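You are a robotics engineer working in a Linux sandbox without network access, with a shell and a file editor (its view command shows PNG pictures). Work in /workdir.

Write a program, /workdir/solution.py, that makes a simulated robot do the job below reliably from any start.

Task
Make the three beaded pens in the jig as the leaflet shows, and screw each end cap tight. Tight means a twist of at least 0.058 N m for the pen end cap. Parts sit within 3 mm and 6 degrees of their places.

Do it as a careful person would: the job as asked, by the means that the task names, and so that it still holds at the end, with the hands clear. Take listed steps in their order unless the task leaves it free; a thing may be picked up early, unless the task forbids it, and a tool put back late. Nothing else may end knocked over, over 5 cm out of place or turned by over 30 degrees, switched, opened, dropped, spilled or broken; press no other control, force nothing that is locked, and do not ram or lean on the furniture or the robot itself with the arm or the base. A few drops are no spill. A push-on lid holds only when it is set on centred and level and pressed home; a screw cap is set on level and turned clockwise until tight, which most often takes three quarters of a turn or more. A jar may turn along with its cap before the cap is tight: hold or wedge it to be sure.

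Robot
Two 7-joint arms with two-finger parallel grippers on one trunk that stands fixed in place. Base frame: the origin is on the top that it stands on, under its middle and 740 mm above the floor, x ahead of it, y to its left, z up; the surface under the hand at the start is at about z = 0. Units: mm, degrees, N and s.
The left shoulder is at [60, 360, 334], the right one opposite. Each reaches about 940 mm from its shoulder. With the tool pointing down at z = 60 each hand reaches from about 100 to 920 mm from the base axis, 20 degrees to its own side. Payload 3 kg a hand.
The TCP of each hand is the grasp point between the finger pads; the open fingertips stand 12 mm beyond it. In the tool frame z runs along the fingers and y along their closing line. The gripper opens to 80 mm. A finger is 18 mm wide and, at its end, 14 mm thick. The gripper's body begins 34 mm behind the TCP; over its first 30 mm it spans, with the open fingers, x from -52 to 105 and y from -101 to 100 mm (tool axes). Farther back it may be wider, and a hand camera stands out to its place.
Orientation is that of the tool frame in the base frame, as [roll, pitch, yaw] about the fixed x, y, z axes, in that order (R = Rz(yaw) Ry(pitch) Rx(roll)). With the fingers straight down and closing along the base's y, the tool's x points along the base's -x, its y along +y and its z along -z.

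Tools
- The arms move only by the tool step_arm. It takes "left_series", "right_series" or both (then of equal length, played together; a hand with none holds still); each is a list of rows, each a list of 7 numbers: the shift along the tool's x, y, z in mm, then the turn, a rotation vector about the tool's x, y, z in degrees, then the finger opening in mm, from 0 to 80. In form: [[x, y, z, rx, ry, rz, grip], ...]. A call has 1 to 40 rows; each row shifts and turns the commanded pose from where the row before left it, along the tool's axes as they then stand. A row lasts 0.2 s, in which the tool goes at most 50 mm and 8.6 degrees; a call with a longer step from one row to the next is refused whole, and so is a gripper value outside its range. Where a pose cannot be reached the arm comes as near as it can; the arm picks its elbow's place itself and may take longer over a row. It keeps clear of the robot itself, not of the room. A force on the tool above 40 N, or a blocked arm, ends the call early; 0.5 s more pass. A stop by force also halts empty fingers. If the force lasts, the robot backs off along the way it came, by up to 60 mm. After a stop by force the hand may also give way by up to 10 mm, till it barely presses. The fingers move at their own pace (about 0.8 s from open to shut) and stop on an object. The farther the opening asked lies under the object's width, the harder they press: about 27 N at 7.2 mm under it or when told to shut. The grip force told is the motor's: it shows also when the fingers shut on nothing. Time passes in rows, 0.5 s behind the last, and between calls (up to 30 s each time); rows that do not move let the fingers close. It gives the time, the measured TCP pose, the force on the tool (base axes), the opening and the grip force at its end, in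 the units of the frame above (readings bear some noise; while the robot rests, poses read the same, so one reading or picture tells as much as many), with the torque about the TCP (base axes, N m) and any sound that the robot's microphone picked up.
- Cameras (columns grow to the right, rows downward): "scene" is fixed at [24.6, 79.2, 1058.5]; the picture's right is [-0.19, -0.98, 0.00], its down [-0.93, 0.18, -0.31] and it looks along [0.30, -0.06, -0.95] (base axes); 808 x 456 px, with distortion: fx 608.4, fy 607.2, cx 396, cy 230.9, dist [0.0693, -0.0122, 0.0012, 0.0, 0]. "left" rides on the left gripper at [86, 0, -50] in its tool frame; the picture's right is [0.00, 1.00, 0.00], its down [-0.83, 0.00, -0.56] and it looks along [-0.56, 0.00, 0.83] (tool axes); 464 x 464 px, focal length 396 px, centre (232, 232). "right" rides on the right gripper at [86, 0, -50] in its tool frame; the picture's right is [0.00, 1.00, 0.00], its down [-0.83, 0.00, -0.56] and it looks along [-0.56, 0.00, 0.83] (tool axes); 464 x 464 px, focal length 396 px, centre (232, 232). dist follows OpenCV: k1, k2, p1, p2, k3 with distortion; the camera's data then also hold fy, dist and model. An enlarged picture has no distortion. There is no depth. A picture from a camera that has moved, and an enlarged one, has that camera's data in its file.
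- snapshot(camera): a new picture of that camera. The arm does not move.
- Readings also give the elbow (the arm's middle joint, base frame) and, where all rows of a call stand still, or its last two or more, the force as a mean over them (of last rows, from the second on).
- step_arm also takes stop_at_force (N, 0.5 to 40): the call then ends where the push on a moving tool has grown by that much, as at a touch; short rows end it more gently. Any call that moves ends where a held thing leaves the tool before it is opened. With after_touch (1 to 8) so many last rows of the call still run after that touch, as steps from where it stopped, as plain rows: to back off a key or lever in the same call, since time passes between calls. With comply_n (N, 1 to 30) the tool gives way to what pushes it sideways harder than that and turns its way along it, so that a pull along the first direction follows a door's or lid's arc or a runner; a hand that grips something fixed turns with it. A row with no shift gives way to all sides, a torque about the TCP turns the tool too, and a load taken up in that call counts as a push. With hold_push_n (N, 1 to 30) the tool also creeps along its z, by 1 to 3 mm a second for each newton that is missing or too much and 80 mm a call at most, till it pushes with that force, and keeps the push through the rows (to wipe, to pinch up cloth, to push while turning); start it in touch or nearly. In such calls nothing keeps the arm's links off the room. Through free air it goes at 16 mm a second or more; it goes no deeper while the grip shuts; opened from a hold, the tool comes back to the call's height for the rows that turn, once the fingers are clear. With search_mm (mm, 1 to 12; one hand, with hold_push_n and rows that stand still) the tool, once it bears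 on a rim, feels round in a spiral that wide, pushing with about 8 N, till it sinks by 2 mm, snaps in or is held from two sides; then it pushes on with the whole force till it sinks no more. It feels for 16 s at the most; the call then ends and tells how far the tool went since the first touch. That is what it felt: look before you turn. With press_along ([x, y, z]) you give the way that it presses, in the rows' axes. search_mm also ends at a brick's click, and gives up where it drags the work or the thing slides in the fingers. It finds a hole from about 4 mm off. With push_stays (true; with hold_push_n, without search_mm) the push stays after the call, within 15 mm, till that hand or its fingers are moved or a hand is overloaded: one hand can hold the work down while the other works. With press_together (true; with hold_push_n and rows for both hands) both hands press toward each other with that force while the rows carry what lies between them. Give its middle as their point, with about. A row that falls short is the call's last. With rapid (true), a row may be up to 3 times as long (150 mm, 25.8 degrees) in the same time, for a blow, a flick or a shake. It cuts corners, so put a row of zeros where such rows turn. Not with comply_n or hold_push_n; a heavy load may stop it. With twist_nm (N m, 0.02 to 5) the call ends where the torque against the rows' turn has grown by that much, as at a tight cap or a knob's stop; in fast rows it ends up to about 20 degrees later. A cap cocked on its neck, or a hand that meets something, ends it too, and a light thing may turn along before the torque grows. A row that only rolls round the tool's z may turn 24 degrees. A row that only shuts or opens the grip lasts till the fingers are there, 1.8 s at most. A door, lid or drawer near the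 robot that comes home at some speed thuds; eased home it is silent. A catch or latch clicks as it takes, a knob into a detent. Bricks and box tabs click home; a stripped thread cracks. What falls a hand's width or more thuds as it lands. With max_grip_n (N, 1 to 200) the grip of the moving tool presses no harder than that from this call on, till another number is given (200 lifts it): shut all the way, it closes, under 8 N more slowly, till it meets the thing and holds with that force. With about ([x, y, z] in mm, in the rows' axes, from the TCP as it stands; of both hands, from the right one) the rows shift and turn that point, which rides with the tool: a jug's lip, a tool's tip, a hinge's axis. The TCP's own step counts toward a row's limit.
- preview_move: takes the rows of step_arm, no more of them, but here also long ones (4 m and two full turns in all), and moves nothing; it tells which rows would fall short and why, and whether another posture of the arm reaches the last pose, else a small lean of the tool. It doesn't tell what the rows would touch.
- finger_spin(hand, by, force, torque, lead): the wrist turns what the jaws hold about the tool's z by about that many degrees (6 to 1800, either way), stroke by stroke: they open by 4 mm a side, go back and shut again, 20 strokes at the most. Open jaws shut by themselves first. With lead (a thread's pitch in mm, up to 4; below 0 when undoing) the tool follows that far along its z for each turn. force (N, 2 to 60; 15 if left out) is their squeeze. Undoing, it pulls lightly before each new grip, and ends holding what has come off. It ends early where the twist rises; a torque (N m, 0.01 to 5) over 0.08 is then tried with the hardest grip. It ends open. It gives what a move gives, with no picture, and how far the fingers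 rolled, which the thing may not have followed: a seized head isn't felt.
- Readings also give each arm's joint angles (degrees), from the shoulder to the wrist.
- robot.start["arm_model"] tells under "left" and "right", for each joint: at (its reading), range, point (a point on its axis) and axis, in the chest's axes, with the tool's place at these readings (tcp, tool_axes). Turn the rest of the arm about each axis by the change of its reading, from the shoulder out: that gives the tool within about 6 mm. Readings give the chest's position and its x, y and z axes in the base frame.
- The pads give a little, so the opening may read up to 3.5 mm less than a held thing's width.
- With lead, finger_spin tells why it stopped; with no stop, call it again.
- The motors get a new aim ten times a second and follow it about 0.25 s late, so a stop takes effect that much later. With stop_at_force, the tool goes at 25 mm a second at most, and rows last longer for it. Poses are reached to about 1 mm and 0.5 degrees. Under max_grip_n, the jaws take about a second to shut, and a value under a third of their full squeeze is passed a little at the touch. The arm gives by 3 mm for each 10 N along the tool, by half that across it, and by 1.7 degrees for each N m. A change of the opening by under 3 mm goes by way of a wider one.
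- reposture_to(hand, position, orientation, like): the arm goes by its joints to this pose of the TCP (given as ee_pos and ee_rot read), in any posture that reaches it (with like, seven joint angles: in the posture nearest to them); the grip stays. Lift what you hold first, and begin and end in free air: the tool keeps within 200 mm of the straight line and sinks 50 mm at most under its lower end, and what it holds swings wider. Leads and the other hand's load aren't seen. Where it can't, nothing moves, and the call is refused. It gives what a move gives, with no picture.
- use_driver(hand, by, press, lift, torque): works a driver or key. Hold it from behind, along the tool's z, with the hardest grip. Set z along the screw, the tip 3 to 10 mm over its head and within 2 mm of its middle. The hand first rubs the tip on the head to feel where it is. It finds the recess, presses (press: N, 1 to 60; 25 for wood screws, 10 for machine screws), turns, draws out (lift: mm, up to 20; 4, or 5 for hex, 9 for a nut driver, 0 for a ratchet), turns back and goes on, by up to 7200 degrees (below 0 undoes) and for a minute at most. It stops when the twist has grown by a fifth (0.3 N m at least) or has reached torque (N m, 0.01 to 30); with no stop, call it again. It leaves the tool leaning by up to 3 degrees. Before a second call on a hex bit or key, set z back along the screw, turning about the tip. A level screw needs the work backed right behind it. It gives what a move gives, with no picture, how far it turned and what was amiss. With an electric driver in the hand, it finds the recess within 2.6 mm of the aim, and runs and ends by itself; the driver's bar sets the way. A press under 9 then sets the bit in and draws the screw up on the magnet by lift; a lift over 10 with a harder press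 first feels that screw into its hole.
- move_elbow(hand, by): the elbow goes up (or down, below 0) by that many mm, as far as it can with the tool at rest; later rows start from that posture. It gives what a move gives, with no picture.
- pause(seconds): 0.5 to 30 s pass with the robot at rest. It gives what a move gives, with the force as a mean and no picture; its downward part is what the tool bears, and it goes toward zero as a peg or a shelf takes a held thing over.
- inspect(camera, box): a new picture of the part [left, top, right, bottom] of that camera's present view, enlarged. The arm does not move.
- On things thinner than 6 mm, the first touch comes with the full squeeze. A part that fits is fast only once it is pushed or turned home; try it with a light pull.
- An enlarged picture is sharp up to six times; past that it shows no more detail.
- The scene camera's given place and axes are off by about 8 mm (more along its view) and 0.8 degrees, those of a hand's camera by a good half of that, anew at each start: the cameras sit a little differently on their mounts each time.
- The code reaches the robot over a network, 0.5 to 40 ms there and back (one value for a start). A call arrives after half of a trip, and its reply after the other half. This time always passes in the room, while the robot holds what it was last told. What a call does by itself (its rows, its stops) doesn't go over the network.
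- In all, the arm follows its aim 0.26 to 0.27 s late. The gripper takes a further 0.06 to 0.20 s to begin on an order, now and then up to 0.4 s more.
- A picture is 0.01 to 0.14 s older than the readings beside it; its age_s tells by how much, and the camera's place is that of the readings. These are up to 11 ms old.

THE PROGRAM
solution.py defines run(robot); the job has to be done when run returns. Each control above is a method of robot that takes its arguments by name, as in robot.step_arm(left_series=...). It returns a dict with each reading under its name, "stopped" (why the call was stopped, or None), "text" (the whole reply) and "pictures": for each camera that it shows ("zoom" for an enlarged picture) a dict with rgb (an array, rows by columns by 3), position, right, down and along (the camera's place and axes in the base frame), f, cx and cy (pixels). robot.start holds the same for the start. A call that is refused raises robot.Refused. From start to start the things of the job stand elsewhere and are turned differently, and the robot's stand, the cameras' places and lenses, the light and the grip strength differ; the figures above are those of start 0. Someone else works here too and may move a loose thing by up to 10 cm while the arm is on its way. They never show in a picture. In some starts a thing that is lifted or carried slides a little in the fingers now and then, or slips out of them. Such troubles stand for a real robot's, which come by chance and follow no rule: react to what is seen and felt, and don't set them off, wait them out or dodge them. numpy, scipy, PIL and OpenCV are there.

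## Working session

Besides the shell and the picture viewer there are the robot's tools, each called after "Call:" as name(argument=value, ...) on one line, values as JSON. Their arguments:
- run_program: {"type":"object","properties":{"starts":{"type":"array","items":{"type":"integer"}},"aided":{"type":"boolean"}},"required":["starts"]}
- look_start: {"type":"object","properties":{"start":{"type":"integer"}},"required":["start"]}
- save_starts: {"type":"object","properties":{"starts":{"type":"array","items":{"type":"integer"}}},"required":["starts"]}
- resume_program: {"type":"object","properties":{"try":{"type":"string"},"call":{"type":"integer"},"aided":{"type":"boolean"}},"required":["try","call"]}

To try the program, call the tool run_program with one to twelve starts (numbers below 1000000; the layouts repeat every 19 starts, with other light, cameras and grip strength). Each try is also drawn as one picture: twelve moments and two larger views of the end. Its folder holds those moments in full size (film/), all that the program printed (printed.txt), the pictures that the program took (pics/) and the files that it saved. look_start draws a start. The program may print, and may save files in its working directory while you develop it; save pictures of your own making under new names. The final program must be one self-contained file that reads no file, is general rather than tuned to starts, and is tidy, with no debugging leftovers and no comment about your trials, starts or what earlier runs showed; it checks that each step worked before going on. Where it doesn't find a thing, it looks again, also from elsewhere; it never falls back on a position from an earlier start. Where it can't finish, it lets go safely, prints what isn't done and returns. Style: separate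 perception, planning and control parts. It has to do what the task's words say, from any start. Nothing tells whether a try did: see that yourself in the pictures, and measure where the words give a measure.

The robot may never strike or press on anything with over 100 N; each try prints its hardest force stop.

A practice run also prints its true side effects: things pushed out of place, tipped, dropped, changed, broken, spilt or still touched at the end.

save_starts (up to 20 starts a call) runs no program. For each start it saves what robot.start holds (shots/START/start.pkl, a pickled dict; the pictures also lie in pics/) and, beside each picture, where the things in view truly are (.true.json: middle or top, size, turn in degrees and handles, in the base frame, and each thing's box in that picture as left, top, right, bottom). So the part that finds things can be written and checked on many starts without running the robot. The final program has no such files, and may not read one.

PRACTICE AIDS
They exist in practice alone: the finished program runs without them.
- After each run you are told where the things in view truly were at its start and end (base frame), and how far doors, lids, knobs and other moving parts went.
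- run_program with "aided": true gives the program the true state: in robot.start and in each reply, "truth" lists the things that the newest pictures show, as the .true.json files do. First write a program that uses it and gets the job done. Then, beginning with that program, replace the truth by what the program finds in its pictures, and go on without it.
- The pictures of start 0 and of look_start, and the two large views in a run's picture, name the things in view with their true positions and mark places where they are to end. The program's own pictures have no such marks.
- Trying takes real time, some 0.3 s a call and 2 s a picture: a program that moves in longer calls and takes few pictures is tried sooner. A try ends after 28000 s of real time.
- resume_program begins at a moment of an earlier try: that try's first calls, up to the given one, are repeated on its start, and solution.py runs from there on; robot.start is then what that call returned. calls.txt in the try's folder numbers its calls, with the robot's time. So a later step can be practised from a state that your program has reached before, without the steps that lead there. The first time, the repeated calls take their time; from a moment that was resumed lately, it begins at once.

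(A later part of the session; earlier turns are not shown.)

```bash
cd /workdir && cat src/b4_scene.py src/b5_survey.py
```

```text
# ======================================================================================
# Perception: what is known of the scene
# ======================================================================================

@dataclass(frozen=True, eq=False)
class Kind:
    """A kind of part. Its own z runs along its hole, or along a barrel toward the rod's tip."""
    name: str
    shape: Shape
    turns: tuple                # the ways it may lie: roughly, and finely
    radius: float
    length: float
    colours: tuple
    period: float = 0.0         # it looks the same when turned by this much; 0 if round
    flats: tuple = ()           # the bearings, in its own frame, across which it can be gripped; () for any
    reversible: bool = True


ROUND = Kind("round bead", round_bead_shape(), (directions(45, 90), directions(15, 90)), 8.25, 15.0,
             ("red", "orange", "yellow", "green", "blue", "purple", "pink", "black"))
WOODEN = Kind("wooden bead", wooden_bead_shape(), (directions(30, 90), directions(18, 90)), 9.0, 22.0, ("brown",))
LANTERN = Kind("lantern bead", lantern_shape(), tuple(spun(directions(step, 90), (0, 15, 30)) for step in (45, 18)), 10.5, 22.0,
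               ("gold",), 45.0, (22.5, 67.5, 112.5, 157.5))
DAISY = Kind("daisy bead", daisy_shape(), (daisy_turns(15, (0, 22.5)), daisy_turns(10, np.arange(0, 180, 22.5))), 11.3, 22.0,
             ("white",), 180.0, (90.0, 0.0))
CAP = Kind("end cap", cap_shape(), (directions(36, 180), directions(18, 180)), 6.35, 15.0, ("chrome",), reversible=False)
BARREL = Kind("barrel", barrel_shape(), (), 6.65, 2 * BARREL_HALF, ("pink", "teal", "black"), 60.0, reversible=False)

COLOURS = {  # hue, its spread, then the ranges of saturation and value
    "red": (-4, 7, 0.5, 1.0, 0.3, 1.0), "orange": (38, 6, 0.4, 1.0, 0.5, 1.0), "yellow": (53, 6, 0.3, 1.0, 0.5, 1.0),
    "green": (146, 12, 0.3, 1.0, 0.25, 1.0), "teal": (174, 12, 0.15, 1.0, 0.2, 1.0), "blue": (206, 12, 0.3, 1.0, 0.3, 1.0),
    "purple": (283, 14, 0.3, 1.0, 0.25, 1.0), "pink": (332, 12, 0.12, 0.62, 0.5, 1.0), "black": (0, 999, 0.0, 1.0, 0.0, 0.24),
    "brown": (20, 12, 0.1, 0.8, 0.12, 0.75), "gold": (39, 10, 0.35, 0.95, 0.35, 1.0), "white": (0, 999, 0.0, 0.25, 0.55, 1.0),
    "chrome": (0, 999, 0.0, 0.35, 0.25, 1.0)}


def colour_at(views, place, radius):
    """Hue, saturation and value of what the views show round a place."""
    spots = shift_grid(radius, radius / 4, [0.0])[:, :2]
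    spots = spots[np.hypot(*spots.T) <= radius]
    rgb = np.median([sample(view.rgb, view.project(place + spots @ view.axes.T[:2])) for view in views], axis=(0, 1))
    return cv2.cvtColor(np.float32([[rgb / 255]]), cv2.COLOR_RGB2HSV)[0, 0]


def colour_misfit(hsv, name):
    """About 1 at the edge of what passes for the named colour."""
    hue, spread, *ranges = COLOURS[name]
    beyond = [max(low - x, x - high, 0.0) / 0.06 for x, low, high in zip(hsv[1:], ranges[::2], ranges[1::2])]
    return float(np.linalg.norm([wrap(hsv[0] - hue) / spread, *beyond]))


@dataclass(frozen=True)
class Column:
    """An obstacle that stands on the table: a rectangle grown by a radius, up to a top
    that may rise along its own x."""
    at: np.ndarray
    top: float
    radius: float = 0.0
    half: tuple = (0.0, 0.0)
    yaw: float = 0.0
    slope: float = 0.0

    def distance(self, points):
        (c, s, _), dx, dy = heading(self.yaw), points[..., 0] - self.at[0], points[..., 1] - self.at[1]
        x = c * dx + s * dy
        u, v = np.abs(x) - self.half[0], np.abs(c * dy - s * dx) - self.half[1]
        beside = np.hypot(np.maximum(u, 0), np.maximum(v, 0)) + np.minimum(np.maximum(u, v), 0) - self.radius
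        above = (points[..., 2] - self.top - self.slope * np.clip(x, -self.half[0], self.half[0])) / np.hypot(1, self.slope)
        return np.hypot(np.maximum(beside, 0), np.maximum(above, 0)) + np.minimum(np.maximum(beside, above), 0)


UNSEEN = [Column(np.array([300.0, 0.0]), 170.0, 0.0, (300.0, 800.0)),       # what to keep above before anything is known
          Column(np.array([750.0, 0.0]), 275.0, 0.0, (250.0, 800.0))]


def distance_to(columns, points, horizon=60.0):
    """How far each point is from the nearest column, up to the horizon."""
    flat = points.reshape(-1, 3)
    low, high = flat.min(0), flat.max(0)
    nearest = np.full(points.shape[:-1], horizon, np.float32)
    for column in columns:
        gap = np.linalg.norm(np.clip(column.at[:2], low[:2], high[:2]) - column.at[:2]) - np.hypot(*column.half) - column.radius
        if max(gap, low[2] - column.top - column.slope * column.half[0]) < horizon:
            nearest = np.minimum(nearest, column.distance(points))
    return nearest


def in_sight(columns, eye, place, girth=4.0, skip=14.0):
    steps = np.arange(skip, max(np.linalg.norm(eye - place) - 20, skip + 1), 4.0)
    return distance_to(columns, place + steps[:, None] * unit(eye - place), 2 * girth + 1).min() > girth


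@dataclass(eq=False)
class Part:
    kind: Kind
    p: np.ndarray
    R: np.ndarray
    hsv: np.ndarray
    support: float = 0.0

    @property
    def axis(self):
        return self.R[:, 2]

    @property
    def tip(self):
        return self.p + self.kind.length / 2 * self.axis

    @property
    def ends(self):
        return np.array([2 * self.p - self.tip, self.tip])

    @property
    def sure(self):
        return self.kind is BARREL or self.support > 0.48

    @property
    def lean(self):
        """How far it is from standing upright."""
        angle = angle_between(self.axis, UP)
        return min(angle, 180 - angle) if self.kind.reversible else angle

    def carried(self, p, R):
        """The part as it lies when its frame of reference is at that pose."""
        return replace(self, p=p + R @ self.p, R=R @ self.R)

    def seen_from(self, p, R):
        return replace(self, p=(self.p - p) @ R, R=R.T @ self.R)

    def columns(self):
        points = self.p + self.kind.shape.points @ self.R.T
        if self.kind is BARREL and self.axis[2] > 0.9:
            return [Column(self.p, self.p[2] + COLLAR_TOP, 8.0), Column(self.tip, self.tip[2], 2.0)]
        centre, size, yaw = cv2.minAreaRect(points[:, :2].astype(np.float32))
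        radius = 0.5 * min(size) * (1.0 if self.kind is ROUND or self.axis[2] > 0.95 else 0.4)
        return [Column(np.array(centre), points[:, 2].max(), radius, (size[0] / 2 - radius, size[1] / 2 - radius), yaw)]


@dataclass(eq=False)
class Pen:
    """One of the jig's three places and what has been put there, from the barrel up."""
    colour: str
    index: int
    stack: list = field(default_factory=list)
    barrel: Part = None

    @property
    def beaded(self):
        return sum(kind.length for kind in self.stack if kind not in (BARREL, CAP))


@dataclass(eq=False)
class Scene:
    fixed: list                 # the robot's own feet
    peg_board: Fit = None
    barrel_board: Fit = None
    jig: Fit = None
    leaflet: Fit = None
    pens: list = field(default_factory=list)
    parts: list = field(default_factory=list)

    def socket(self, pen):
        return self.jig.p + self.jig.R @ SOCKETS_AT[pen.index]

    def holders(self):
        return self.barrel_board.p + HOLDERS_AT @ self.barrel_board.R.T

    def slabs(self):
        sizes = ((self.peg_board, BOARD_TOP, (100, 120)), (self.barrel_board, BOARD_TOP, (100, 100)), (self.jig, PLATE_TOP, (95, 42.5)))
        return [Column(fit.p, top, 0.0, half, bearing(fit.R[:, 0])) for fit, top, half in sizes if fit]

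    def level(self, place):
        """The height of what one would stand a thing on there."""
        return max([slab.top for slab in self.slabs() if slab.distance(place * [1, 1, 0]) < 0], default=0.0)

    def pegs(self):
        pegs = self.peg_board.p + PEGS_AT @ self.peg_board.R.T
        pins = self.barrel_board.p + (HOLDERS_AT * [-1, 1, 1]) @ self.barrel_board.R.T
        return ([Column(at, 13.0, 4.8) for at in pegs] + [Column(at, 27.0, 1.8) for at in pegs]
                + [Column(at, 14.0, 1.5) for at in pins])

    def tall_furniture(self):
        run, yaw = LEAFLET_TOP / LEAFLET_SLOPE, bearing(self.leaflet.R[:, 0])
        return [*self.fixed, *(Column(at, HOLDER_TOP, 12.0) for at in self.holders()),
                *(Column(self.socket(pen), SOCKET_TOP, 12.0) for pen in self.pens),
                Column(self.leaflet.p + run / 2 * heading(yaw), LEAFLET_TOP / 2, 0.0, (run / 2, LEAFLET_HALF + 5), yaw, LEAFLET_SLOPE),
                Column(self.leaflet.p + (run + 20) * heading(yaw), LEAFLET_TOP, 0.0, (22, LEAFLET_HALF + 5), yaw)]

    def pen_columns(self, pen):
        if not pen.barrel:
            return []
        top = pen.barrel.p[2] + COLLAR_TOP + pen.beaded
        capped = [Column(pen.barrel.tip, pen.barrel.tip[2] + 11, 7.0)]
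        return pen.barrel.columns() + [Column(pen.barrel.p, top, 12.0)] * (pen.beaded > 0) + capped * (CAP in pen.stack)

    def obstacles(self, but=None):
        """Everything that stands on the table and its slabs, but for the given part."""
        if not self.pens:
            return [*self.fixed, *UNSEEN]
        return [*self.pegs(), *self.tall_furniture(),
                *(column for part in self.parts if part is not but and part.sure for column in part.columns()),
                *(column for pen in self.pens for column in self.pen_columns(pen))]

    def screens(self, but=None):
        """The obstacles that are tall enough to hide a part."""
        return [column for column in self.obstacles(but) if column.top > 35]

    def candidates(self, kind, colour):
        """The loose parts that pass for what is asked, the likeliest first."""
        parts = [part for part in self.parts if part.kind is kind]
        misfits = np.array([[colour_misfit(part.hsv, name) for name in kind.colours] for part in parts]).reshape(len(parts), len(kind.colours))
        if len(kind.colours) > 1:
            rows, columns = optimize.linear_sum_assignment(np.minimum(misfits, 3.0) ** 2 - [[part.support] for part in parts] if parts else misfits)
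            return [parts[i] for i, j in zip(rows, columns) if kind.colours[j] == colour and misfits[i, j] < 2.5]
        return sorted(parts, key=lambda part: -part.support)


# ======================================================================================
# Perception: finding things on the table
# ======================================================================================

class Plan:
    """A grid over the work area, onto which views are laid out flat."""

    def __init__(self, cell, low=(40.0, -660.0), high=(660.0, 660.0)):
        self.cell, self.low = cell, np.array(low)
        self.xy = np.dstack(np.meshgrid(*(np.arange(a, b, cell) for a, b in zip(low, high))))
        self.size = self.xy.shape[:2]

    def points(self, z):
        return np.dstack([self.xy, np.full(self.size, z)])

    def edges(self, view, z, faint=2.0):
        """The view's edge field as it would lie on a level, and the cells that it shows."""
        pixels, shown = view.project(self.points(z)), view.shows(self.points(z))
        blur = 0.4 * self.cell * view.f / (view.eye[2] - z)
        flat = sample(cv2.GaussianBlur(view.rgb, (0, 0), blur), pixels, cv2.BORDER_REPLICATE)
        return edge_field(*sharp_gradients(flat, shown=shown), faint) * shown, shown


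PEG_BOARD, BARREL_BOARD = (board_shape(100, 120), range(-90, 90, 3)), (board_shape(100, 100), range(-45, 45, 3))
JIG = (jig_shape(), range(0, 360, 4))


def match_flat(shape, plan, field_, yaws):
    """Lays the shape's lines on an edge field at each yaw. Returns the best place and turn."""
    size = [cv2.getOptimalDFTSize(n + 50) for n in plan.size]
    spectrum, best = fft.fft2(field_.astype(np.complex64), size), (-np.inf, None, None)
    for yaw in yaws:
        R = turn(yaw * UP)
        cells, along = np.round(shape.lines.at @ R.T / plan.cell).astype(int), shape.lines.along @ R.T
        stamp = np.zeros(size, np.complex64)
        np.add.at(stamp, (cells[:, 1], cells[:, 0]), -(along[:, 0] + 1j * along[:, 1]) ** 2)
        score = fft.ifft2(spectrum * fft.fft2(stamp).conj()).real[:plan.size[0], :plan.size[1]]
        cell = np.unravel_index(score.argmax(), plan.size)
        best = max(best, (score[cell], np.append(plan.xy[cell], 0.0), R), key=lambda entry: entry[0])
    return best[1:]


def find_flat(shapes, views):
    """Finds flat things, each given with the yaws that it may have, in views from above."""
    plan = Plan(2.0)
    fields, shown = zip(*(plan.edges(view, BOARD_TOP) for view in views))
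    field_ = sum(fields) / np.maximum(np.sum(shown, 0), 1)
    field_ = ndimage.gaussian_filter(field_.real, 0.8) + 1j * ndimage.gaussian_filter(field_.imag, 0.8)
    fits = []
    for shape, yaws in shapes:
        p, R = match_flat(shape, plan, field_, yaws)
        patches = [Patch(view, p, 150) for view in sorted(views, key=lambda view: np.linalg.norm(view.eye - p))[:4]]
        fits.append(refine(shape, patches, p, R, spread=(5, 5, 0, 0, 0, 5), reaches=(3, 2, 1.2, 0.8, 0.5, 0.5)))
        field_ = field_ * (np.abs((plan.points(0) - p) @ R)[..., :2] > np.abs(shape.points[:, :2]).max(0) + 3).any(-1)
    return fits


def find_leaflet(spots, views):
    """Finds the leaflet's face among the spots, then its sides in the views."""
    spots = spots[(np.abs(spots - [500, 0, 145]) < [300, 600, 120]).all(1)]
    best = (0, 0.0, 0.0)
    for yaw in np.arange(-60, 60, 0.5):
        feet = np.sort(spots @ heading(yaw) - spots[:, 2] / LEAFLET_SLOPE)
        counts = np.searchsorted(feet, feet + 3.0) - np.arange(len(feet))
        best = max(best, (counts.max(), yaw, feet[counts.argmax()] + 1.5)) if len(feet) else best
    count, yaw, foot = best
    if count < 30:
        return None
    R, shape = turn(yaw * UP), leaflet_shape()
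    x, y, z = (spots @ R).T
    low, high = np.percentile(y[np.abs(x - z / LEAFLET_SLOPE - foot) < 2], [2, 98])
    patches = [Patch(view, R @ [foot + 60, (low + high) / 2, 100], 500) for view in views]
    middles = np.arange(min(high - LEAFLET_HALF, (low + high) / 2) - 5, max(low + LEAFLET_HALF, (low + high) / 2) + 10, 5.0)
    return best_fit(shape, patches, [(R @ [foot, middle, 0], R) for middle in middles], spread=(2, 5, 0, 0, 0, 0.5), frame=R, reaches=(3, 1.5, 0.8))


def read_labels(jig, views):
    """The jig's three places, each with its label's colour."""
    hsv = [colour_at([view for view in views if view.shows(at)], at, 5.0) for at in jig.p + LABELS_AT @ jig.R.T]
    misfits = [[min(colour_misfit(x, name), 4.0) if name != "black" else 2.0 for name in BARREL.colours] for x in hsv]
    return [Pen(BARREL.colours[j], i) for i, j in zip(*optimize.linear_sum_assignment(misfits))]


def round_spots(scene, view, level=12.0):
    """Places where the view shows a small closed outline, and how clearly."""
    corners = view.on_level(np.array(view.rgb.shape[1::-1]) * [[0, 0], [0, 1], [1, 0], [1, 1]], level)[:, :2]
    plan = Plan(0.9, np.maximum(corners.min(0), [40, -700]), np.minimum(corners.max(0), [680, 700]))
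    field_, shown = plan.edges(view, level, faint=5.0)
    x, y = np.meshgrid(*2 * [plan.cell * np.arange(-17, 18)])
    scores = []
    for radius in (5.0, 6.5, 8.3, 10.0, 11.5):
        band = np.exp(-0.5 * ((np.hypot(x, y) - radius) / (0.12 * radius)) ** 2)
        wanted = np.exp(2j * np.arctan2(y, x)) * band / band.sum()
        scores.append(sum(cv2.filter2D(take(field_).astype(np.float32), -1, take(wanted)) for take in (np.real, np.imag)))
    score = np.max(scores, 0)
    peaks = (score == ndimage.maximum_filter(score, 13)) & (score > 0.22) & shown
    screens, pegs, spots = scene.screens(), scene.pegs(), []
    for clear, small, place in zip(score[peaks], np.argmax(scores, 0)[peaks] < 2, plan.points(level)[peaks]):
        if in_sight(screens, view.eye, place, 2.0) and not (small and distance_to(pegs, place) < 1.5):
            spots.append((clear, view.on_level(view.project(place), scene.level(place) + level)))
    return spots


def identify(views, place, shifts, spread_z, finely):
    """The small part that the views show near a place, if any."""
    patches, hsv, best = [Patch(view, place, 14 + np.abs(shifts).max()) for view in views], colour_at(views, place, 6.0), (0.0, None)
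    for kind in (ROUND, WOODEN, LANTERN, CAP, DAISY):
        if min(colour_misfit(hsv, name) for name in kind.colours) < 3.0:
            starts = search(kind.shape, patches, place, kind.turns[finely], shifts, 4)
            fit = best_fit(kind.shape, patches, starts, spread=(5, 5, spread_z, 30, 30, 30))
            part = Part(kind, fit.p, fit.R, colour_at(views, fit.p, 0.7 * kind.radius), fit.support)
            worth = fit.evidence - 3 * min(colour_misfit(part.hsv, name) for name in kind.colours) ** 2
            best = max(best, (worth, part if fit.support > 0.4 else None), key=lambda entry: entry[0])
    return best[1]


def clear_views(scene, views, place, count):
    """The nearest views in which nothing stands before a place."""
    screens = scene.screens()
    views = [view for view in views if view.shows(place + circle(9, 0, 6)).all() and in_sight(screens, view.eye, place)]
    return sorted(views, key=lambda view: np.linalg.norm(view.eye - place))[:count]


def find_small_parts(scene, views, wanted, most):
    """Looks at the clearest spots of the views, at the places that are wanted."""
    spots, tried, parts = [spot for view in views for spot in round_spots(scene, view)], [], []
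    for _, place in sorted(spots, key=lambda spot: -spot[0]):
        if len(tried) < most and wanted(place) and all(np.linalg.norm(place - other) > 8 for other in tried) \
                and all(np.linalg.norm((place - part.p)[:2]) > part.kind.radius + 2 for part in parts):
            tried.append(place)
            place = np.append(place[:2], scene.level(place) + 9.0)
            seeing = clear_views(scene, views, place, 2)
            parts += filter(None, [identify(seeing, place, shift_grid(9.0, 1.0, [0.0]), 2.5, False)] if seeing else [])
    parts.sort(key=lambda part: -part.support)
    return [part for i, part in enumerate(parts)
            if all(np.linalg.norm((part.p - other.p)[:2]) > 0.6 * (part.kind.radius + other.kind.radius) for other in parts[:i])]


def measure_part(part, views):
    """What close views show at a part's place."""
    found = identify(views, part.p, shift_grid(6.0, 0.7, np.arange(-3.0, 4.0, 1.5)), 4.0, True)
    return found and stood_up(found)


def stood_up(part):
    """A part that is nearly upright stands exactly so."""
    return replace(part, R=turn_onto(part.axis, UP * np.sign(part.axis[2])) @ part.R) if part.lean < 6 else part


def find_hole(daisy, views):
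    """A daisy's hole runs through one of four pairs of petals. Returns the daisy turned to the
    likeliest of them, and whether the views clearly show a hole there."""
    findings = []
    for roll in (0, 45, 90, 135):
        turned, dark, seen = replace(daisy, R=daisy.R @ turn([0, roll, 0])), 0.02, 0.2
        for view, end in product(views, (1, -1)):
            spots = turned.p + [[x, y, 10.9 * end] for y in (-3.5, -0.8, 0.8, 3.5) for x in (-0.5, 0.5)] @ turned.R.T
            facing = end * turned.axis @ unit(view.eye - turned.p)
            if facing > 0.35 and view.shows(spots).all():
                shades = sample(view.rgb, view.project(spots)).reshape(4, -1).mean(1)
                dark, seen = dark + facing * (1 - shades[1:3].mean() / max(shades[[0, 3]].min(), 1.0)), seen + facing
        findings.append((dark / seen, turned))
    darkness, likeliest = max(findings, key=lambda finding: finding[0])
    return stood_up(likeliest), darkness > 0.22


def measure_barrel(views, foot, yaw, sunk, beaded=0.0, lean=2.4):
    """The barrel that stands in a hole with its foot at that place."""
    shape, pivot = barrel_shape(sunk, beaded), foot + sunk / 2 * UP
    patches = [Patch(view, foot + (sunk / 2 + BARREL_HALF + 10) * UP, 55) for view in views]
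    turns = [turn(tilt) @ turn(yaw * UP) for tilt in shift_grid(lean, 0.6, [0.0])]
    starts = [(pivot + (BARREL_HALF - sunk / 2) * R[:, 2], R) for R in turns]
    starts.sort(key=lambda start: -judge(shape, patches, *start, reach=0.7).evidence)
    fit = best_fit(shape, patches, starts[:4], spread=(2, 2, 1, 2, 2, 8))
    starts = sorted(((fit.p, R) for R in spun([fit.R], range(-28, 30, 4))), key=lambda start: -judge(shape, patches, *start, reach=0.3).evidence)
    fit = best_fit(shape, patches, starts[:3], spread=(1, 1, 1, 1, 1, 4), reaches=(0.35, 0.25, 0.2, 0.2))
    return Part(BARREL, fit.p, fit.R, colour_at(views, fit.p - 14 * fit.R[:, 2], 3.0), fit.support)


def find_barrels(scene, views):
    """The barrels that stand in their holders."""
    found = []
    for foot in scene.holders():
        seeing = [view for view in views if view.shows(foot + [[0, 0, 30], [0, 0, 85]]).all()]
        seeing.sort(key=lambda view: abs(angle_between(view.eye - foot - 60 * UP, UP) - 30))
        found += [measure_barrel(seeing[:3], foot, bearing(scene.barrel_board.R[:, 0]), HOLDER_TOP - BOARD_TOP, lean=1.2)] if seeing else []
    return [part for part in found if part.support > 0.25]


def measure_socket(views, place, jig_R, heights=(0.0,)):
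    shape, R = socket_shape(), jig_R @ turn(90 * UP)
    patches = [Patch(view, place - 10 * UP, 28) for view in views]
    starts = search(shape, patches, place, spun([R], (-3, 0, 3)), shift_grid(5.0, 0.5, heights), 2)
    return best_fit(shape, patches, starts, spread=(3, 3, 0.5, 0, 0, 3))


def measure_again(part, view):
    """Where one more view shows a part that may have shifted a little on the table."""
    shape = barrel_shape(HOLDER_TOP - BOARD_TOP) if part.kind is BARREL else part.kind.shape
    fit = refine(shape, [Patch(view, part.p, 0.5 * part.kind.length + 10)], part.p, part.R, spread=(0.7, 0.7, 0.1, 0.3, 0.3, 1))
    return replace(part, p=fit.p, R=fit.R, support=fit.support)


def measure_load(gripped, view):
    """Where a view of the hand's own camera shows the part that it holds (tool frame). From
    where it was gripped, the part can slide down between the pads and swing about them."""
    kind, part = gripped.kind, gripped.carried(view.tool_p, view.tool_R)
    spare = max(kind.length / 2 - kind.radius, 0.0)
    pivot = np.clip(-gripped.p @ gripped.axis, -spare, spare) * UP
    shape, patches = kind.shape.about(pivot), [Patch(view, part.p, 0.7 * kind.length + 14)]
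    swings = np.arange(-6.0, 6.1, 0.6) if kind is BARREL else np.arange(-24.0, 25.0, 6.0)
    starts = search(shape, patches, part.p + part.R @ pivot, [turn(swing * view.tool_R[:, 1]) @ part.R for swing in swings],
                    np.outer(np.arange(-2.0, 36.0 if kind is BARREL else 14.0, 0.5), -UP), 3)
    fits = [refine(shape, patches, p, R, spread=(0.05, 0.5, 2.0, 1, 4, 3), frame=view.tool_R) for p, R in [(part.p + part.R @ pivot, part.R), *starts]]
    fit = max(fits, key=lambda fit: fit.evidence + 2.0 * (fit is fits[0]))
    return replace(gripped, p=fit.p - fit.R @ pivot, R=fit.R, support=fit.support).seen_from(view.tool_p, view.tool_R)


def measure_seat(kind, pen, views, R):
    """Where on a pen's rod the views show a part of that kind, near its seat or above it."""
    barrel, seat = pen.barrel, seat_height(kind, pen)
    patches = [Patch(view, barrel.p + (seat + 4) * barrel.axis, 26) for view in views]
    shifts = np.array([rise * barrel.axis + shift for rise in np.arange(-2.0, 12.0, 0.7) for shift in shift_grid(1.5, 0.5, [0.0])])
    starts = search(kind.shape, patches, barrel.p + seat * barrel.axis, spun([R], (-12, -6, 0, 6, 12) if kind.period else (0,)), shifts, 3)
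    return best_fit(kind.shape, patches, starts, spread=(0.7, 0.7, 3, 2, 2, 8))


def seat_height(kind, pen):
    """How far above its barrel's middle the middle of a pen's next part comes to lie."""
    return BARREL_HALF + 2.9 if kind is CAP else COLLAR_TOP + pen.beaded + kind.length / 2
```

```bash
cd /workdir && cat dev/tw.py dev/hook.py build.py lg.sh; grep TW runs/019_start11/log.txt | cut -c1-170 | head -150
```

```text
def _yaws(arm):
    T = {t['name']: t for t in _D.get('last', []) if np.linalg.norm((t['centre'] - arm.p)[:2]) < 9 or 'jig' in t['name']}
    g = lambda w: next((t for n, t in T.items() if w in n), dict(yaw=np.nan, centre=[0, 0, np.nan], tilt=-1))
    return f"J {g('jig')['yaw']:.0f} B {g('pen barrel')['yaw']:.0f} z{g('pen barrel')['centre'][2]:.0f} t{g('pen barrel')['tilt']} rel {wrap(g('cap')['yaw'] - g('pen barrel')['yaw']):.0f}"
def _tighten(self, pen):
    arm = min(self.cell.arms, key=lambda arm: abs(arm.kinematics.radius(pen.barrel.p) - 490) + 100 * (arm.p[2] > 400))
    push = (10, 20, 5)[BARREL.colours.index(pen.colour)]
    self.hold_cap(arm, pen, 120.0); _say('TW start', _yaws(arm))
    for _ in range(4):
        done = arm.spin(1440, 20.0, 0.05, 0.7); _say('TW spun', _yaws(arm))
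        if done: break
    arm.rise(40)
    self.hold_cap(arm, pen, 20.0)
    zero = np.mean([arm.call('pause', seconds=0.5)[f'{arm.name}_moment'][2] for _ in range(20)])
    arm.grip(200.0); _say('TW grip', arm.read('gripper_force'), 'push', push, 'zero %.3f' % zero, _yaws(arm))
    def roll(a): arm.call('step_arm', **{f'{arm.name}_series': [[0, 0, 0, 0, 0, a, 0]] + [[0, 0, 0, 0, 0, 0, 0]]}, hold_push_n=push)
    for _ in range(3): roll(0)
    for k in range(16):
        roll(2.0); m = np.mean([arm.call('pause', seconds=0.5)[f'{arm.name}_moment'][2] for _ in range(6)]) - zero
        _say(f"TW {2 * k + 2} m {m:.3f} Fz {arm.read('force')[2]} z {arm.p[2]:.1f}", _yaws(arm))
        if m > 0.16: break
    arm.resync(); arm.release(22.0); arm.rise(40); arm.resync(); _say('TW end', _yaws(arm))
    return True
_run2 = run
def run(robot):
    global LEAFLET_STEPS
    if any(abs(robot.start['left_ee_pos'][0] - x) < 0.4 for x in (625.6, 596.6)):
        Assembly.tighten = _tighten
        LEAFLET_STEPS = LEAFLET_STEPS[::4]
    _run2(robot)
# ---- development logging
import time as _time, pickle as _pickle, traceback as _tb, functools as _ft, copy as _copy
np.set_printoptions(precision=1, suppress=True, linewidth=220)
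_D = dict(truth=[], t=0.0, pics=0, log=open('log.txt', 'w', buffering=1), rec=[], t0=_time.time(), calls=0, all={})
def _say(*a): print('%4d %5.0f' % (_D['calls'], _D['t']), *a, file=_D['log'])
def _near(p, word=''):
    T = [t for t in _D['truth'] if word in t['name'] and not any(w in t['name'] for w in ('board', 'leaflet', 'jig'))]
    if not T: return ''
    t = min(T, key=lambda t: np.linalg.norm(np.array(t['centre']) - p))
    return f"<{t['name'].replace('round ','').replace('pen ','')} err {p - t['centre']} yaw {t['yaw']:.0f} tilt {t['tilt']}>"
def _ps(q): return 'None' if not q else f"{getattr(getattr(q,'kind',None),'name','')} {q.p} lean {angle_between(q.R[:,2],UP):.1f} yaw {bearing(q.R[:,0]):.1f} sup {q.support:.2f}"
_call = Arm.call
class _Timeout(BaseException): pass
def _call2(self, control, **k):
    if _time.time() - _D['t0'] > 2700: raise _Timeout()
    r = _call(self, control, **k); _D['calls'] += 1; _D['t'] = r.get('time', _D['t'])
    if r.get('truth') is not None and r.get('pictures'): _D['truth'] = r['truth']
    if r.get('truth'): _D['last'] = r['truth']
    if r.get('pictures'):
        for q in r['pictures'].values(): _D['pics'] += 1; q['index'] = _D['pics']
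    odd = {a: b for a, b in r.items() if 'out of reach' in a or a == 'heard'}
    if r.get('stopped') or odd: _say('  STOP', self.name, control, (r.get('stopped') or '')[:70], odd, self.p, 'F', self.read('force'))
    if control == 'finger_spin': _say('  spin', r['fingers rolled'], r['strokes'], self.p)
    return r
Arm.call = _call2
_vinit = View.__init__
def _vinit2(self, picture, camera, opening):
    _vinit(self, picture, camera, opening); self.index = picture.get('index'); self.truth = _D['truth']
View.__init__ = _vinit2
def _plain(x):
    if isinstance(x, View): return dict(view=x.index, size=x.rgb.shape[0], f=x.f, centre=x.centre, nominal=x.nominal, opening=x.opening, cam=_copy.deepcopy(vars(x.camera)), truth=x.truth)
    if isinstance(x, Part): return dict(part=x.kind.name, p=x.p, R=x.R, hsv=x.hsv, support=x.support)
    if isinstance(x, Fit): return dict(fit=1, p=x.p, R=x.R, support=x.support)
    if isinstance(x, Kind): return dict(kind=x.name)
    if isinstance(x, Camera): return dict(camera=_copy.deepcopy(vars(x)))
    if isinstance(x, Pen): return dict(pen=x.colour, index=x.index, stack=_plain(x.stack), barrel=_plain(x.barrel))
    if isinstance(x, Scene): return dict(scene={k: _plain(v) for k, v in vars(x).items() if k != 'fixed'})
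    if isinstance(x, (list, tuple)): return [_plain(y) for y in x]
    return None if callable(x) else x
def _record(name, show):
    f = globals()[name]
    def g(*a, **k):
        args = _plain(a); t = _time.process_time(); r = f(*a, **k)
        _D['rec'].append((name, args, k, _plain(r)))
        _say(f'  #{len(_D["rec"]) - 1} {name} {_time.process_time() - t:.1f}s', show(r, *a)); return r
    globals()[name] = g
_record('measure_part', lambda r, part, views: f"{len(views)}v {_ps(r)} " + (f"hsv {r.hsv.round(2).tolist()} " + _near(r.p) if r else _near(part.p)))
_record('measure_barrel', lambda r, views, *a: f"{len(views)}v {_ps(r)} tip {r.tip} " + _near(r.p, 'pen barrel'))
_record('measure_socket', lambda r, views, place, *a: f"{len(views)}v {_ps(r)} moved {r.p - place}")
_record('measure_again', lambda r, part, view: f"sup {r.support:.2f} moved {r.p - part.p} tip {r.tip - part.tip} " + _near(r.p))
_record('measure_load', lambda r, load, view: f"sup {r.support:.2f} at {r.p} axis {np.round(100 * r.axis).astype(int)} moved {r.p - load.p} " + _near(r.carried(view.tool_p, view.tool_R).p))
_record('measure_seat', lambda r, kind, pen, views, R: f"{len(views)}v {_ps(r)} " + _near(r.p))
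_record('calibrate_near', lambda r, cam, S, m: f"{len(S)} res {r:.2f} err {cam.error.round(2).tolist()} off {cam.arm_offset.round(2).tolist()}")
_record('find_small_parts', lambda r, *a: ' '.join(f"{q.kind.name[:3]}{q.support:.2f}({q.p[0]:.0f},{q.p[1]:.0f})" for q in r))
def _trace(cls, name, before=None, after=None):
    f = getattr(cls, name)
    def g(self, *a, **k):
        if before: _say(name, before(self, *a, **k))
        r = f(self, *a, **k)
        if after: _say(' ' + name, '->', after(r, self, *a, **k))
        return r
    setattr(cls, name, g)
def _po(q): return f"{q.p} yaw {q.yaw:.0f} tilt {q.tilt:.0f}"
_trace(Assembly, 'fit', lambda s, pen, kind, colour: f"======== {colour} {kind.name} -> {pen.colour}  real {_time.time() - _D['t0']:.0f} cpu {_time.process_time():.0f}")
_trace(Assembly, 'approach', None, lambda r, *a: f"{r.arm.name} {_po(r.pose)} cost {r.cost:.1f} direct {r.direct} at {r.load.p} q {np.round(r.arm.read('joint angles')).astype(int)}")
_trace(Assembly, 'pick', None, lambda _, s, r, *a: f"width {r.arm.width} of {r.width:.1f} F {r.arm.read('gripper_force')}")
_record('find_hole', lambda r, part, views: f"{len(views)}v {_ps(r[0])} clear {r[1]}")
_trace(Assembly, 'enter', lambda s, arm, goal, mouth, way: f"goal {_po(goal)} mouth {mouth}", lambda r, s, arm, goal, *a: f"{r} {arm.p - goal.p} F {arm.read('force')}")
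_trace(Assembly, 'recover', lambda s: 'SETBACK ' + _tb.format_exc().strip().splitlines()[-1])
_trace(Assembly, 'set_down', None, lambda r, s, arm: _po(arm.pose))
_trace(Assembly, 'tighten', lambda s, pen: pen.colour, lambda r, *a: r)
_trace(Cell, 'survey', None, lambda r, s: f"jig {_ps(s.scene.jig)} leaflet {_ps(s.scene.leaflet)} " + str([a.camera.error.round(2).tolist() + a.camera.arm_offset.round(2).tolist() for a in s.arms]))
_trace(Cell, 'refind_jig', lambda s, arm: 'JIG', lambda r, s, arm: _ps(s.scene.jig))
_trace(Cell, 'sweep_table', lambda s, shift: shift)
_go = Cell.go
def _go2(self, arm, goal, opening, then=()):
    r = _go(self, arm, goal, opening, then)
    if not r: _say('  NOWAY', arm.name, _po(arm.aim), '->', _po(goal), np.round(arm.read('joint angles')).astype(int))
    return r
Cell.go = _go2
_tw = Arm.twist
def _tw2(self, n):
    r = _tw(self, n)
    if n > 5: _say(f'  twist {r:.3f} yaw {self.aim.yaw:.1f}', ' '.join(f"{t['name'][-9:]} {t['yaw']:.0f}" for t in _D.get('last', []) if np.linalg.norm((t['centre'] - self.p)[:2]) < 9))
    return r
Arm.twist = _tw2
_run = run
def run(robot):
    try: _run(robot)
    except BaseException: _say(_tb.format_exc()); print(_tb.format_exc()[-600:])
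    _say('END real %.0f cpu %.0f' % (_time.time() - _D['t0'], _time.process_time()))
    _pickle.dump(_D['rec'], open('rec.pkl', 'wb')); print(' ' * 2500)
"""python3 build.py [dev]  -> solution.py"""
import glob,sys
s=''.join(open(f).read() for f in sorted(glob.glob('/workdir/src/*.py')))
for extra in sys.argv[1:]: s+='\n\n'+open(f'/workdir/dev/{extra}.py').read()
compile(s,'solution.py','exec'); open('/workdir/solution.py','w').write(s); print(len(s.splitlines()),'lines')
#!/bin/bash
# lg.sh RUN [grep pattern]: the notable lines
grep -E "${2:-====|SETBACK|NOWAY|STOP|spin|twist|tighten|enter -> False|JIG|sweep|END|Trace|set_down}" runs/$1/log.txt | grep -v "the force on the tool changed by as" | sed 's/<run_path>.//; s/stopped in //; s/ step_arm//' | cut -c1-${3:-170} | awk '{k=$1 $3; if(k==p){n++; if(n>0) next} else n=0; p=k; print}'
 298   480 TW start J -90 B 22 z81 t0 rel 85
 299   549 TW spun J -90 B 23 z81 t0 rel -179
 337   593 TW grip 34.8 push 10 zero -0.004 J -90 B 23 z81 t0 rel -178
 347   603 TW 2 m 0.019 Fz 10.1 z 154.2 J -90 B 21 z81 t1 rel -179
 354   610 TW 4 m 0.032 Fz 9.9 z 154.2 J -90 B 20 z81 t1 rel -180
 361   617 TW 6 m 0.027 Fz 8.8 z 154.2 J -90 B 19 z81 t0 rel -180
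 368   624 TW 8 m 0.035 Fz 8.6 z 154.2 J -90 B 18 z81 t1 rel 179
 375   631 TW 10 m 0.060 Fz 10.5 z 154.1 J -90 B 17 z81 t1 rel 177
 382   638 TW 12 m 0.054 Fz 11.5 z 154.1 J -90 B 17 z81 t1 rel 176
 389   645 TW 14 m 0.058 Fz 11.2 z 154.1 J -90 B 16 z81 t1 rel 175
 396   652 TW 16 m 0.072 Fz 10.3 z 154.1 J -90 B 16 z81 t1 rel 173
 403   659 TW 18 m 0.069 Fz 8.8 z 154.1 J -90 B 14 z81 t1 rel 173
 410   666 TW 20 m 0.075 Fz 11.7 z 154.0 J -90 B 13 z81 t1 rel 173
 417   673 TW 22 m 0.075 Fz 10.0 z 154.0 J -90 B 12 z81 t0 rel 173
 424   680 TW 24 m 0.075 Fz 9.5 z 153.9 J -90 B 11 z81 t0 rel 173
 431   688 TW 26 m 0.082 Fz 9.0 z 153.8 J -90 B 11 z81 t0 rel 173
 438   695 TW 28 m 0.062 Fz 9.4 z 153.7 J -90 B 10 z81 t0 rel 173
 445   702 TW 30 m 0.058 Fz 8.7 z 153.6 J -90 B 10 z81 t0 rel 173
 452   709 TW 32 m 0.060 Fz 10.5 z 153.5 J -90 B 9 z81 t0 rel 173
 454   712 TW end J -90 B 22 z81 t0 rel 173
 505   799 TW start J -90 B 22 z81 t0 rel -80
 506   859 TW spun J -90 B 22 z81 t0 rel 148
 507   883 TW spun J -90 B 23 z81 t0 rel 17
 545   928 TW grip 35.1 push 20 zero 0.009 J -90 B 23 z81 t0 rel 17
 555   938 TW 2 m 0.009 Fz 18.1 z 153.6 J -90 B 25 z81 t1 rel 17
 562   945 TW 4 m -0.007 Fz 18.3 z 153.2 J -90 B 25 z81 t1 rel 17
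 569   952 TW 6 m 0.021 Fz 20.7 z 153.0 J -90 B 24 z81 t1 rel 17
 576   959 TW 8 m 0.013 Fz 20.9 z 152.9 J -90 B 23 z81 t1 rel 17
 583   966 TW 10 m 0.009 Fz 20.6 z 152.7 J -90 B 22 z81 t2 rel 16
 590   973 TW 12 m 0.031 Fz 18.3 z 152.4 J -90 B 21 z81 t2 rel 16
 597   980 TW 14 m 0.051 Fz 18.5 z 152.0 J -90 B 20 z81 t1 rel 16
 604   987 TW 16 m 0.031 Fz 19.5 z 151.9 J -90 B 19 z81 t1 rel 15
 611   994 TW 18 m 0.043 Fz 19.2 z 151.9 J -90 B 18 z81 t1 rel 13
 618  1001 TW 20 m 0.044 Fz 21.4 z 151.8 J -90 B 17 z81 t1 rel 13
 625  1008 TW 22 m 0.053 Fz 19.5 z 151.8 J -90 B 15 z81 t1 rel 13
 632  1015 TW 24 m 0.059 Fz 18.7 z 151.7 J -90 B 13 z81 t1 rel 13
 639  1022 TW 26 m 0.079 Fz 19.3 z 151.7 J -90 B 11 z81 t1 rel 13
 646  1030 TW 28 m 0.073 Fz 19.4 z 151.7 J -90 B 9 z81 t1 rel 13
 653  1037 TW 30 m 0.079 Fz 20.0 z 151.6 J -90 B 8 z81 t1 rel 13
 660  1044 TW 32 m 0.069 Fz 19.8 z 151.5 J -90 B 6 z81 t1 rel 13
 662  1047 TW end J -90 B 19 z81 t0 rel 13
 712  1136 TW start J -90 B -34 z81 t0 rel -156
 713  1196 TW spun J -90 B -37 z81 t0 rel -68
 746  1236 TW grip 35.1 push 5 zero 0.002 J -90 B -37 z81 t0 rel -68
 756  1246 TW 2 m 0.013 Fz 4.8 z 154.3 J -90 B -39 z81 t0 rel -68
 763  1253 TW 4 m 0.033 Fz 5.1 z 154.3 J -90 B -41 z81 t0 rel -69
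 770  1260 TW 6 m 0.026 Fz 5.1 z 154.1 J -90 B -43 z81 t0 rel -68
 777  1268 TW 8 m 0.062 Fz 4.6 z 154.1 J -90 B -44 z81 t0 rel -69
 784  1275 TW 10 m 0.051 Fz 4.6 z 154.3 J -90 B -46 z81 t0 rel -69
 791  1282 TW 12 m 0.061 Fz 3.8 z 154.3 J -90 B -48 z81 t0 rel -69
 798  1289 TW 14 m 0.076 Fz 5.8 z 154.2 J -90 B -50 z81 t0 rel -69
 805  1296 TW 16 m 0.062 Fz 6.4 z 154.2 J -90 B -52 z81 t0 rel -69
 812  1303 TW 18 m 0.057 Fz 4.5 z 154.3 J -90 B -53 z81 t0 rel -69
 819  1310 TW 20 m 0.044 Fz 4.2 z 154.3 J -90 B -55 z81 t0 rel -69
 826  1317 TW 22 m 0.036 Fz 5.7 z 154.2 J -90 B -57 z81 t0 rel -69
 833  1324 TW 24 m 0.001 Fz 4.9 z 154.2 J -90 B -60 z81 t0 rel -68
 840  1331 TW 26 m -0.011 Fz 4.8 z 154.2 J -90 B -62 z81 t0 rel -68
 847  1338 TW 28 m -0.036 Fz 5.2 z 154.2 J -90 B -64 z81 t0 rel -69
 854  1345 TW 30 m -0.068 Fz 4.0 z 154.2 J -90 B -66 z81 t0 rel -69
 861  1352 TW 32 m -0.078 Fz 5.4 z 154.2 J -90 B -68 z81 t0 rel -69
 863  1355 TW end J -90 B -80 z81 t0 rel -69
```

```bash
cd /workdir && grep -E "TW|spin" runs/019_start5/log.txt | cut -c1-170 | head -100; grep -E "spin" runs/019_start11/log.txt | cut -c1-170; ./lg.sh 019_start5 "" 190 | tail -50
```

```text
 291   470 TW start J -90 B -38 z81 t0 rel -69
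 292   536   spin 807.0 9 [342.8  69.1 152.5]
 292   536 TW spun J -90 B -30 z81 t1 rel -150
 293   560   STOP right finger_spin the twist at the wrist rose to the torque asked for {} [342.3  69.5 151.6] F [0.0, 0.3, 0.1]
 293   560   spin 190.0 4 [342.3  69.5 151.6]
 293   560 TW spun J -90 B -37 z81 t0 rel 27
 331   604 TW grip 24.9 push 10 zero -0.007 J -90 B -37 z81 t0 rel 27
 341   614 TW 2 m 0.017 Fz 10.5 z 155.0 J -90 B -39 z81 t1 rel 28
 348   621 TW 4 m 0.059 Fz 11.7 z 155.0 J -90 B -40 z81 t1 rel 27
 355   628 TW 6 m 0.034 Fz 11.0 z 154.9 J -90 B -41 z81 t1 rel 27
 362   635 TW 8 m 0.042 Fz 11.9 z 154.7 J -90 B -41 z81 t1 rel 26
 369   642 TW 10 m 0.049 Fz 9.2 z 154.7 J -90 B -42 z81 t0 rel 27
 376   649 TW 12 m 0.052 Fz 9.1 z 154.5 J -90 B -41 z81 t1 rel 26
 383   656 TW 14 m 0.030 Fz 9.4 z 154.3 J -90 B -41 z81 t1 rel 27
 390   663 TW 16 m 0.032 Fz 8.1 z 154.1 J -90 B -41 z81 t1 rel 27
 397   670 TW 18 m 0.044 Fz 9.1 z 154.0 J -90 B -41 z81 t1 rel 26
 404   677 TW 20 m 0.059 Fz 9.8 z 153.7 J -90 B -42 z81 t1 rel 27
 411   684 TW 22 m 0.047 Fz 12.1 z 153.6 J -90 B -42 z81 t1 rel 26
 418   691 TW 24 m 0.059 Fz 8.0 z 153.5 J -90 B -43 z81 t1 rel 27
 425   698 TW 26 m 0.055 Fz 10.2 z 153.4 J -90 B -43 z81 t0 rel 25
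 432   705 TW 28 m 0.067 Fz 10.9 z 153.4 J -90 B -44 z81 t0 rel 24
 439   712 TW 30 m 0.062 Fz 10.8 z 153.3 J -90 B -44 z81 t1 rel 23
 446   720 TW 32 m 0.054 Fz 10.2 z 153.3 J -90 B -44 z81 t1 rel 21
 448   723 TW end J -90 B -39 z81 t0 rel 22
 502   814 TW start J -90 B -38 z81 t0 rel 54
 503   880   spin 558.0 10 [344.4   8.3 153. ]
 503   880 TW spun J -90 B -38 z81 t0 rel -128
 504   917   STOP right finger_spin the twist at the wrist rose to the torque asked for {} [343.8   9.  153. ] F [0.5, 0.6, 0.2]
 504   917   spin 447.0 5 [343.8   9.  153. ]
 504   917 TW spun J -90 B -38 z81 t0 rel 150
 542   962 TW grip 24.8 push 20 zero -0.004 J -90 B -38 z81 t0 rel 150
 552   972 TW 2 m 0.017 Fz 17.5 z 152.8 J -90 B -39 z81 t1 rel 150
 559   979 TW 4 m 0.036 Fz 19.5 z 151.6 J -90 B -39 z81 t1 rel 149
 566   986 TW 6 m 0.034 Fz 18.6 z 151.6 J -90 B -41 z81 t1 rel 150
 573   993 TW 8 m 0.071 Fz 18.5 z 151.4 J -90 B -42 z81 t1 rel 150
 580  1000 TW 10 m 0.052 Fz 18.6 z 151.3 J -90 B -43 z81 t1 rel 150
 587  1007 TW 12 m 0.069 Fz 19.0 z 151.3 J -90 B -44 z81 t1 rel 150
 594  1014 TW 14 m 0.054 Fz 19.4 z 151.3 J -90 B -45 z81 t1 rel 150
 601  1021 TW 16 m 0.056 Fz 18.4 z 151.2 J -90 B -45 z81 t1 rel 149
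 608  1028 TW 18 m 0.064 Fz 21.2 z 151.2 J -90 B -46 z81 t1 rel 150
 615  1035 TW 20 m 0.037 Fz 16.3 z 149.0 J -90 B -44 z81 t1 rel 150
 622  1042 TW 22 m 0.051 Fz 18.4 z 148.5 J -90 B -43 z81 t1 rel 150
 629  1049 TW 24 m 0.042 Fz 19.6 z 148.0 J -90 B -42 z81 t1 rel 149
 636  1056 TW 26 m 0.041 Fz 19.3 z 147.6 J -90 B -42 z81 t1 rel 150
 643  1063 TW 28 m 0.039 Fz 17.6 z 147.0 J -90 B -42 z81 t1 rel 150
 650  1070 TW 30 m 0.056 Fz 18.2 z 146.7 J -90 B -41 z81 t1 rel 149
 657  1078 TW 32 m 0.042 Fz 18.1 z 146.0 J -90 B -41 z81 t1 rel 150
 659  1081 TW end J -90 B -40 z113 t3 rel 149
 299   549   STOP right finger_spin the twist at the wrist rose to the torque asked for {} [343.8  19.1 151.7] F [0.2, -0.4, -0.7]
 299   549   spin 998.0 8 [343.8  19.1 151.7]
 506   859   spin 859.0 7 [343.1 -39.8 153.5]
 507   883   STOP right finger_spin the twist at the wrist rose to the torque asked for {} [343.  -39.9 153. ] F [-0.2, -0.8, 0.1]
 507   883   spin 131.0 4 [343.  -39.9 153. ]
 713  1196   STOP left finger_spin the twist at the wrist rose to the torque asked for {} [344.1 -99.4 153. ] F [-1.2, 0.5, -0.8]
 713  1196   spin 988.0 7 [344.1 -99.4 153. ]
 126   187 fit ======== pink barrel -> pink  real 449 cpu 66
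 165   250 fit ======== teal barrel -> teal  real 529 cpu 75
 199   318 fit ======== black barrel -> black  real 610 cpu 84
 240   382 fit ======== chrome end cap -> pink  real 689 cpu 95
 292   536   spin 807.0 9 [342.8  69.1 152.5]
 293   560   STOP right finger_spin the twist at the wrist rose to the torque asked for {} [342.3  69.5 151.6] F [0.0, 0.3, 0.1]
 293   560   spin 190.0 4 [342.3  69.5 151.6]
 448   723 fit ======== chrome end cap -> teal  real 1058 cpu 113
 503   880   spin 558.0 10 [344.4   8.3 153. ]
 504   917   STOP right finger_spin the twist at the wrist rose to the torque asked for {} [343.8   9.  153. ] F [0.5, 0.6, 0.2]
 504   917   spin 447.0 5 [343.8   9.  153. ]
 659  1081 fit ======== chrome end cap -> black  real 1571 cpu 133
 663  1091   NOWAY right [ 363.  -401.1  110.3] yaw 106 tilt -20 -> [ 354.2 -361.8   38.7] yaw 45 tilt 0 [  23   -9  -37  166   23   32 -140]
 668  1113   STOP right row 2 (right hand): the force on the tool passed its limit  {} [ 354.7 -362.2   43.4] F [0.8, -0.7, 4.2]
 673  1117   STOP right row 2 (right hand): the force on the tool passed its limit  {} [ 355.8 -362.3   43.3] F [-1.0, 0.2, 5.8]
 676  1120 recover SETBACK Setback: the fingers met something
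 682  1133   NOWAY right [ 363.9 -398.2  110.5] yaw 105 tilt -20 -> [ 354.4 -362.    38.7] yaw 45 tilt 0 [ -23   -7   12  166   35   35 -147]
 685  1152   STOP right row 2 (right hand): the force on the tool passed its limit  {} [ 354.9 -362.6   44.2] F [-0.4, 0.6, 5.8]
 688  1155   STOP right row 2 (right hand): the force on the tool passed its limit  {} [ 355.5 -361.5   43.8] F [-0.6, -1.0, 6.3]
 691  1157   STOP right row 2 (right hand): the force on the tool passed its limit  {} [ 355.4 -360.4   43.1] F [-0.8, 0.5, 0.4]
 695  1160   STOP right row 2 (right hand): the force on the tool passed its limit  {} [ 356.2 -360.4   42.8] F [-1.7, 0.0, 13.6]
 695  1160 recover SETBACK Setback: the fingers met something
 696  1161   STOP left row 4 (right hand): the force on the tool passed its limit  {} [500.9 590.1 447.9] F [0.6, 0.4, -0.6]
 701  1173   NOWAY right [ 367.8 -397.2  110.7] yaw 111 tilt -20 -> [ 354.5 -362.2   38.7] yaw 45 tilt 0 [ -28   -6   17  164   32   37 -150]
 712  1197 recover SETBACK Setback: the fingers met something
 718  1210   NOWAY right [ 361.  -399.3  111. ] yaw 100 tilt -20 -> [ 354.4 -362.    38.7] yaw 45 tilt 0 [ -30   -8   19  166   38   36 -145]
 721  1228   STOP right row 2 (right hand): the force on the tool passed its limit  {} [ 355.  -361.9   44.4] F [-0.9, -0.2, 6.8]
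 724  1231   STOP right row 2 (right hand): the force on the tool passed its limit  {} [ 355.9 -361.5   44.4] F [-1.9, 0.8, 7.9]
 727  1233   STOP right row 2 (right hand): the force on the tool passed its limit  {} [ 357.3 -360.8   44.3] F [-0.5, -1.3, 6.3]
 729  1236   STOP right row 2 (right hand): the force on the tool passed its limit  {} [ 358.2 -360.4   43.7] F [1.2, 1.2, 6.2]
 730  1237   STOP right row 2 (right hand): the force on the tool passed its limit  {} [ 359.6 -365.6   44.4] F [1.7, -3.0, 6.8]
 731  1238 recover SETBACK Setback: the fingers met something
 737  1252   NOWAY right [ 357.8 -399.5  111. ] yaw 95 tilt -20 -> [ 354.7 -362.4   38.7] yaw 45 tilt 0 [ -30   -9   20  167   42   34 -143]
 750  1278 recover SETBACK Setback: the fingers met something
 756  1292   NOWAY right [ 364.4 -398.7  111.6] yaw 105 tilt -20 -> [ 354.6 -362.    38.7] yaw 45 tilt 0 [ -24   -7   13  165   34   36 -147]
 760  1313   STOP right row 2 (right hand): the force on the tool passed its limit  {} [ 354.5 -361.9   42.2] F [-1.8, -1.0, 6.0]
 766  1318   STOP right row 2 (right hand): the force on the tool passed its limit  {} [ 355.1 -362.1   41.9] F [-2.7, -1.8, 7.7]
 769  1320 recover SETBACK Setback: the fingers met something
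 775  1334   NOWAY right [ 368.  -397.1  111.1] yaw 111 tilt -20 -> [ 354.8 -362.4   38.7] yaw 45 tilt 0 [ -28   -6   18  164   32   37 -150]
 788  1362 recover SETBACK Setback: the fingers met something
 796  1388   NOWAY right [ 367.6 -397.7  111.3] yaw 110 tilt -20 -> [ 354.8 -362.4   38.7] yaw 45 tilt 0 [   6   -6  -19  164   27   36 -146]
 802  1414   STOP right row 2 (right hand): the force on the tool passed its limit  {} [ 357.  -362.7   43.6] F [0.1, -0.2, -0.5]
 809  1420   STOP right row 2 (right hand): the force on the tool passed its limit  {} [ 356.6 -362.2   43.2] F [-0.2, 0.0, 2.4]
 809  1420 recover SETBACK Setback: the fingers met something
 815  1435   NOWAY right [ 358.2 -399.9  110.9] yaw 95 tilt -20 -> [ 354.7 -362.1   38.7] yaw 45 tilt 0 [  42  -17  -62  170    8   26 -120]
 828  1465 recover SETBACK Setback: the fingers met something
 834  1478   NOWAY right [ 364.5 -398.4  111.1] yaw 105 tilt -20 -> [ 354.6 -362.    38.7] yaw 45 tilt 0 [  34  -11  -50  166   17   31 -135]
 844  1505   STOP right row 2 (right hand): the force on the tool passed its limit  {} [ 354.9 -362.    41.7] F [-0.3, -0.2, 7.2]
 847  1508 recover SETBACK Setback: the fingers met something
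 850  1518 END real 2011 cpu 289
```

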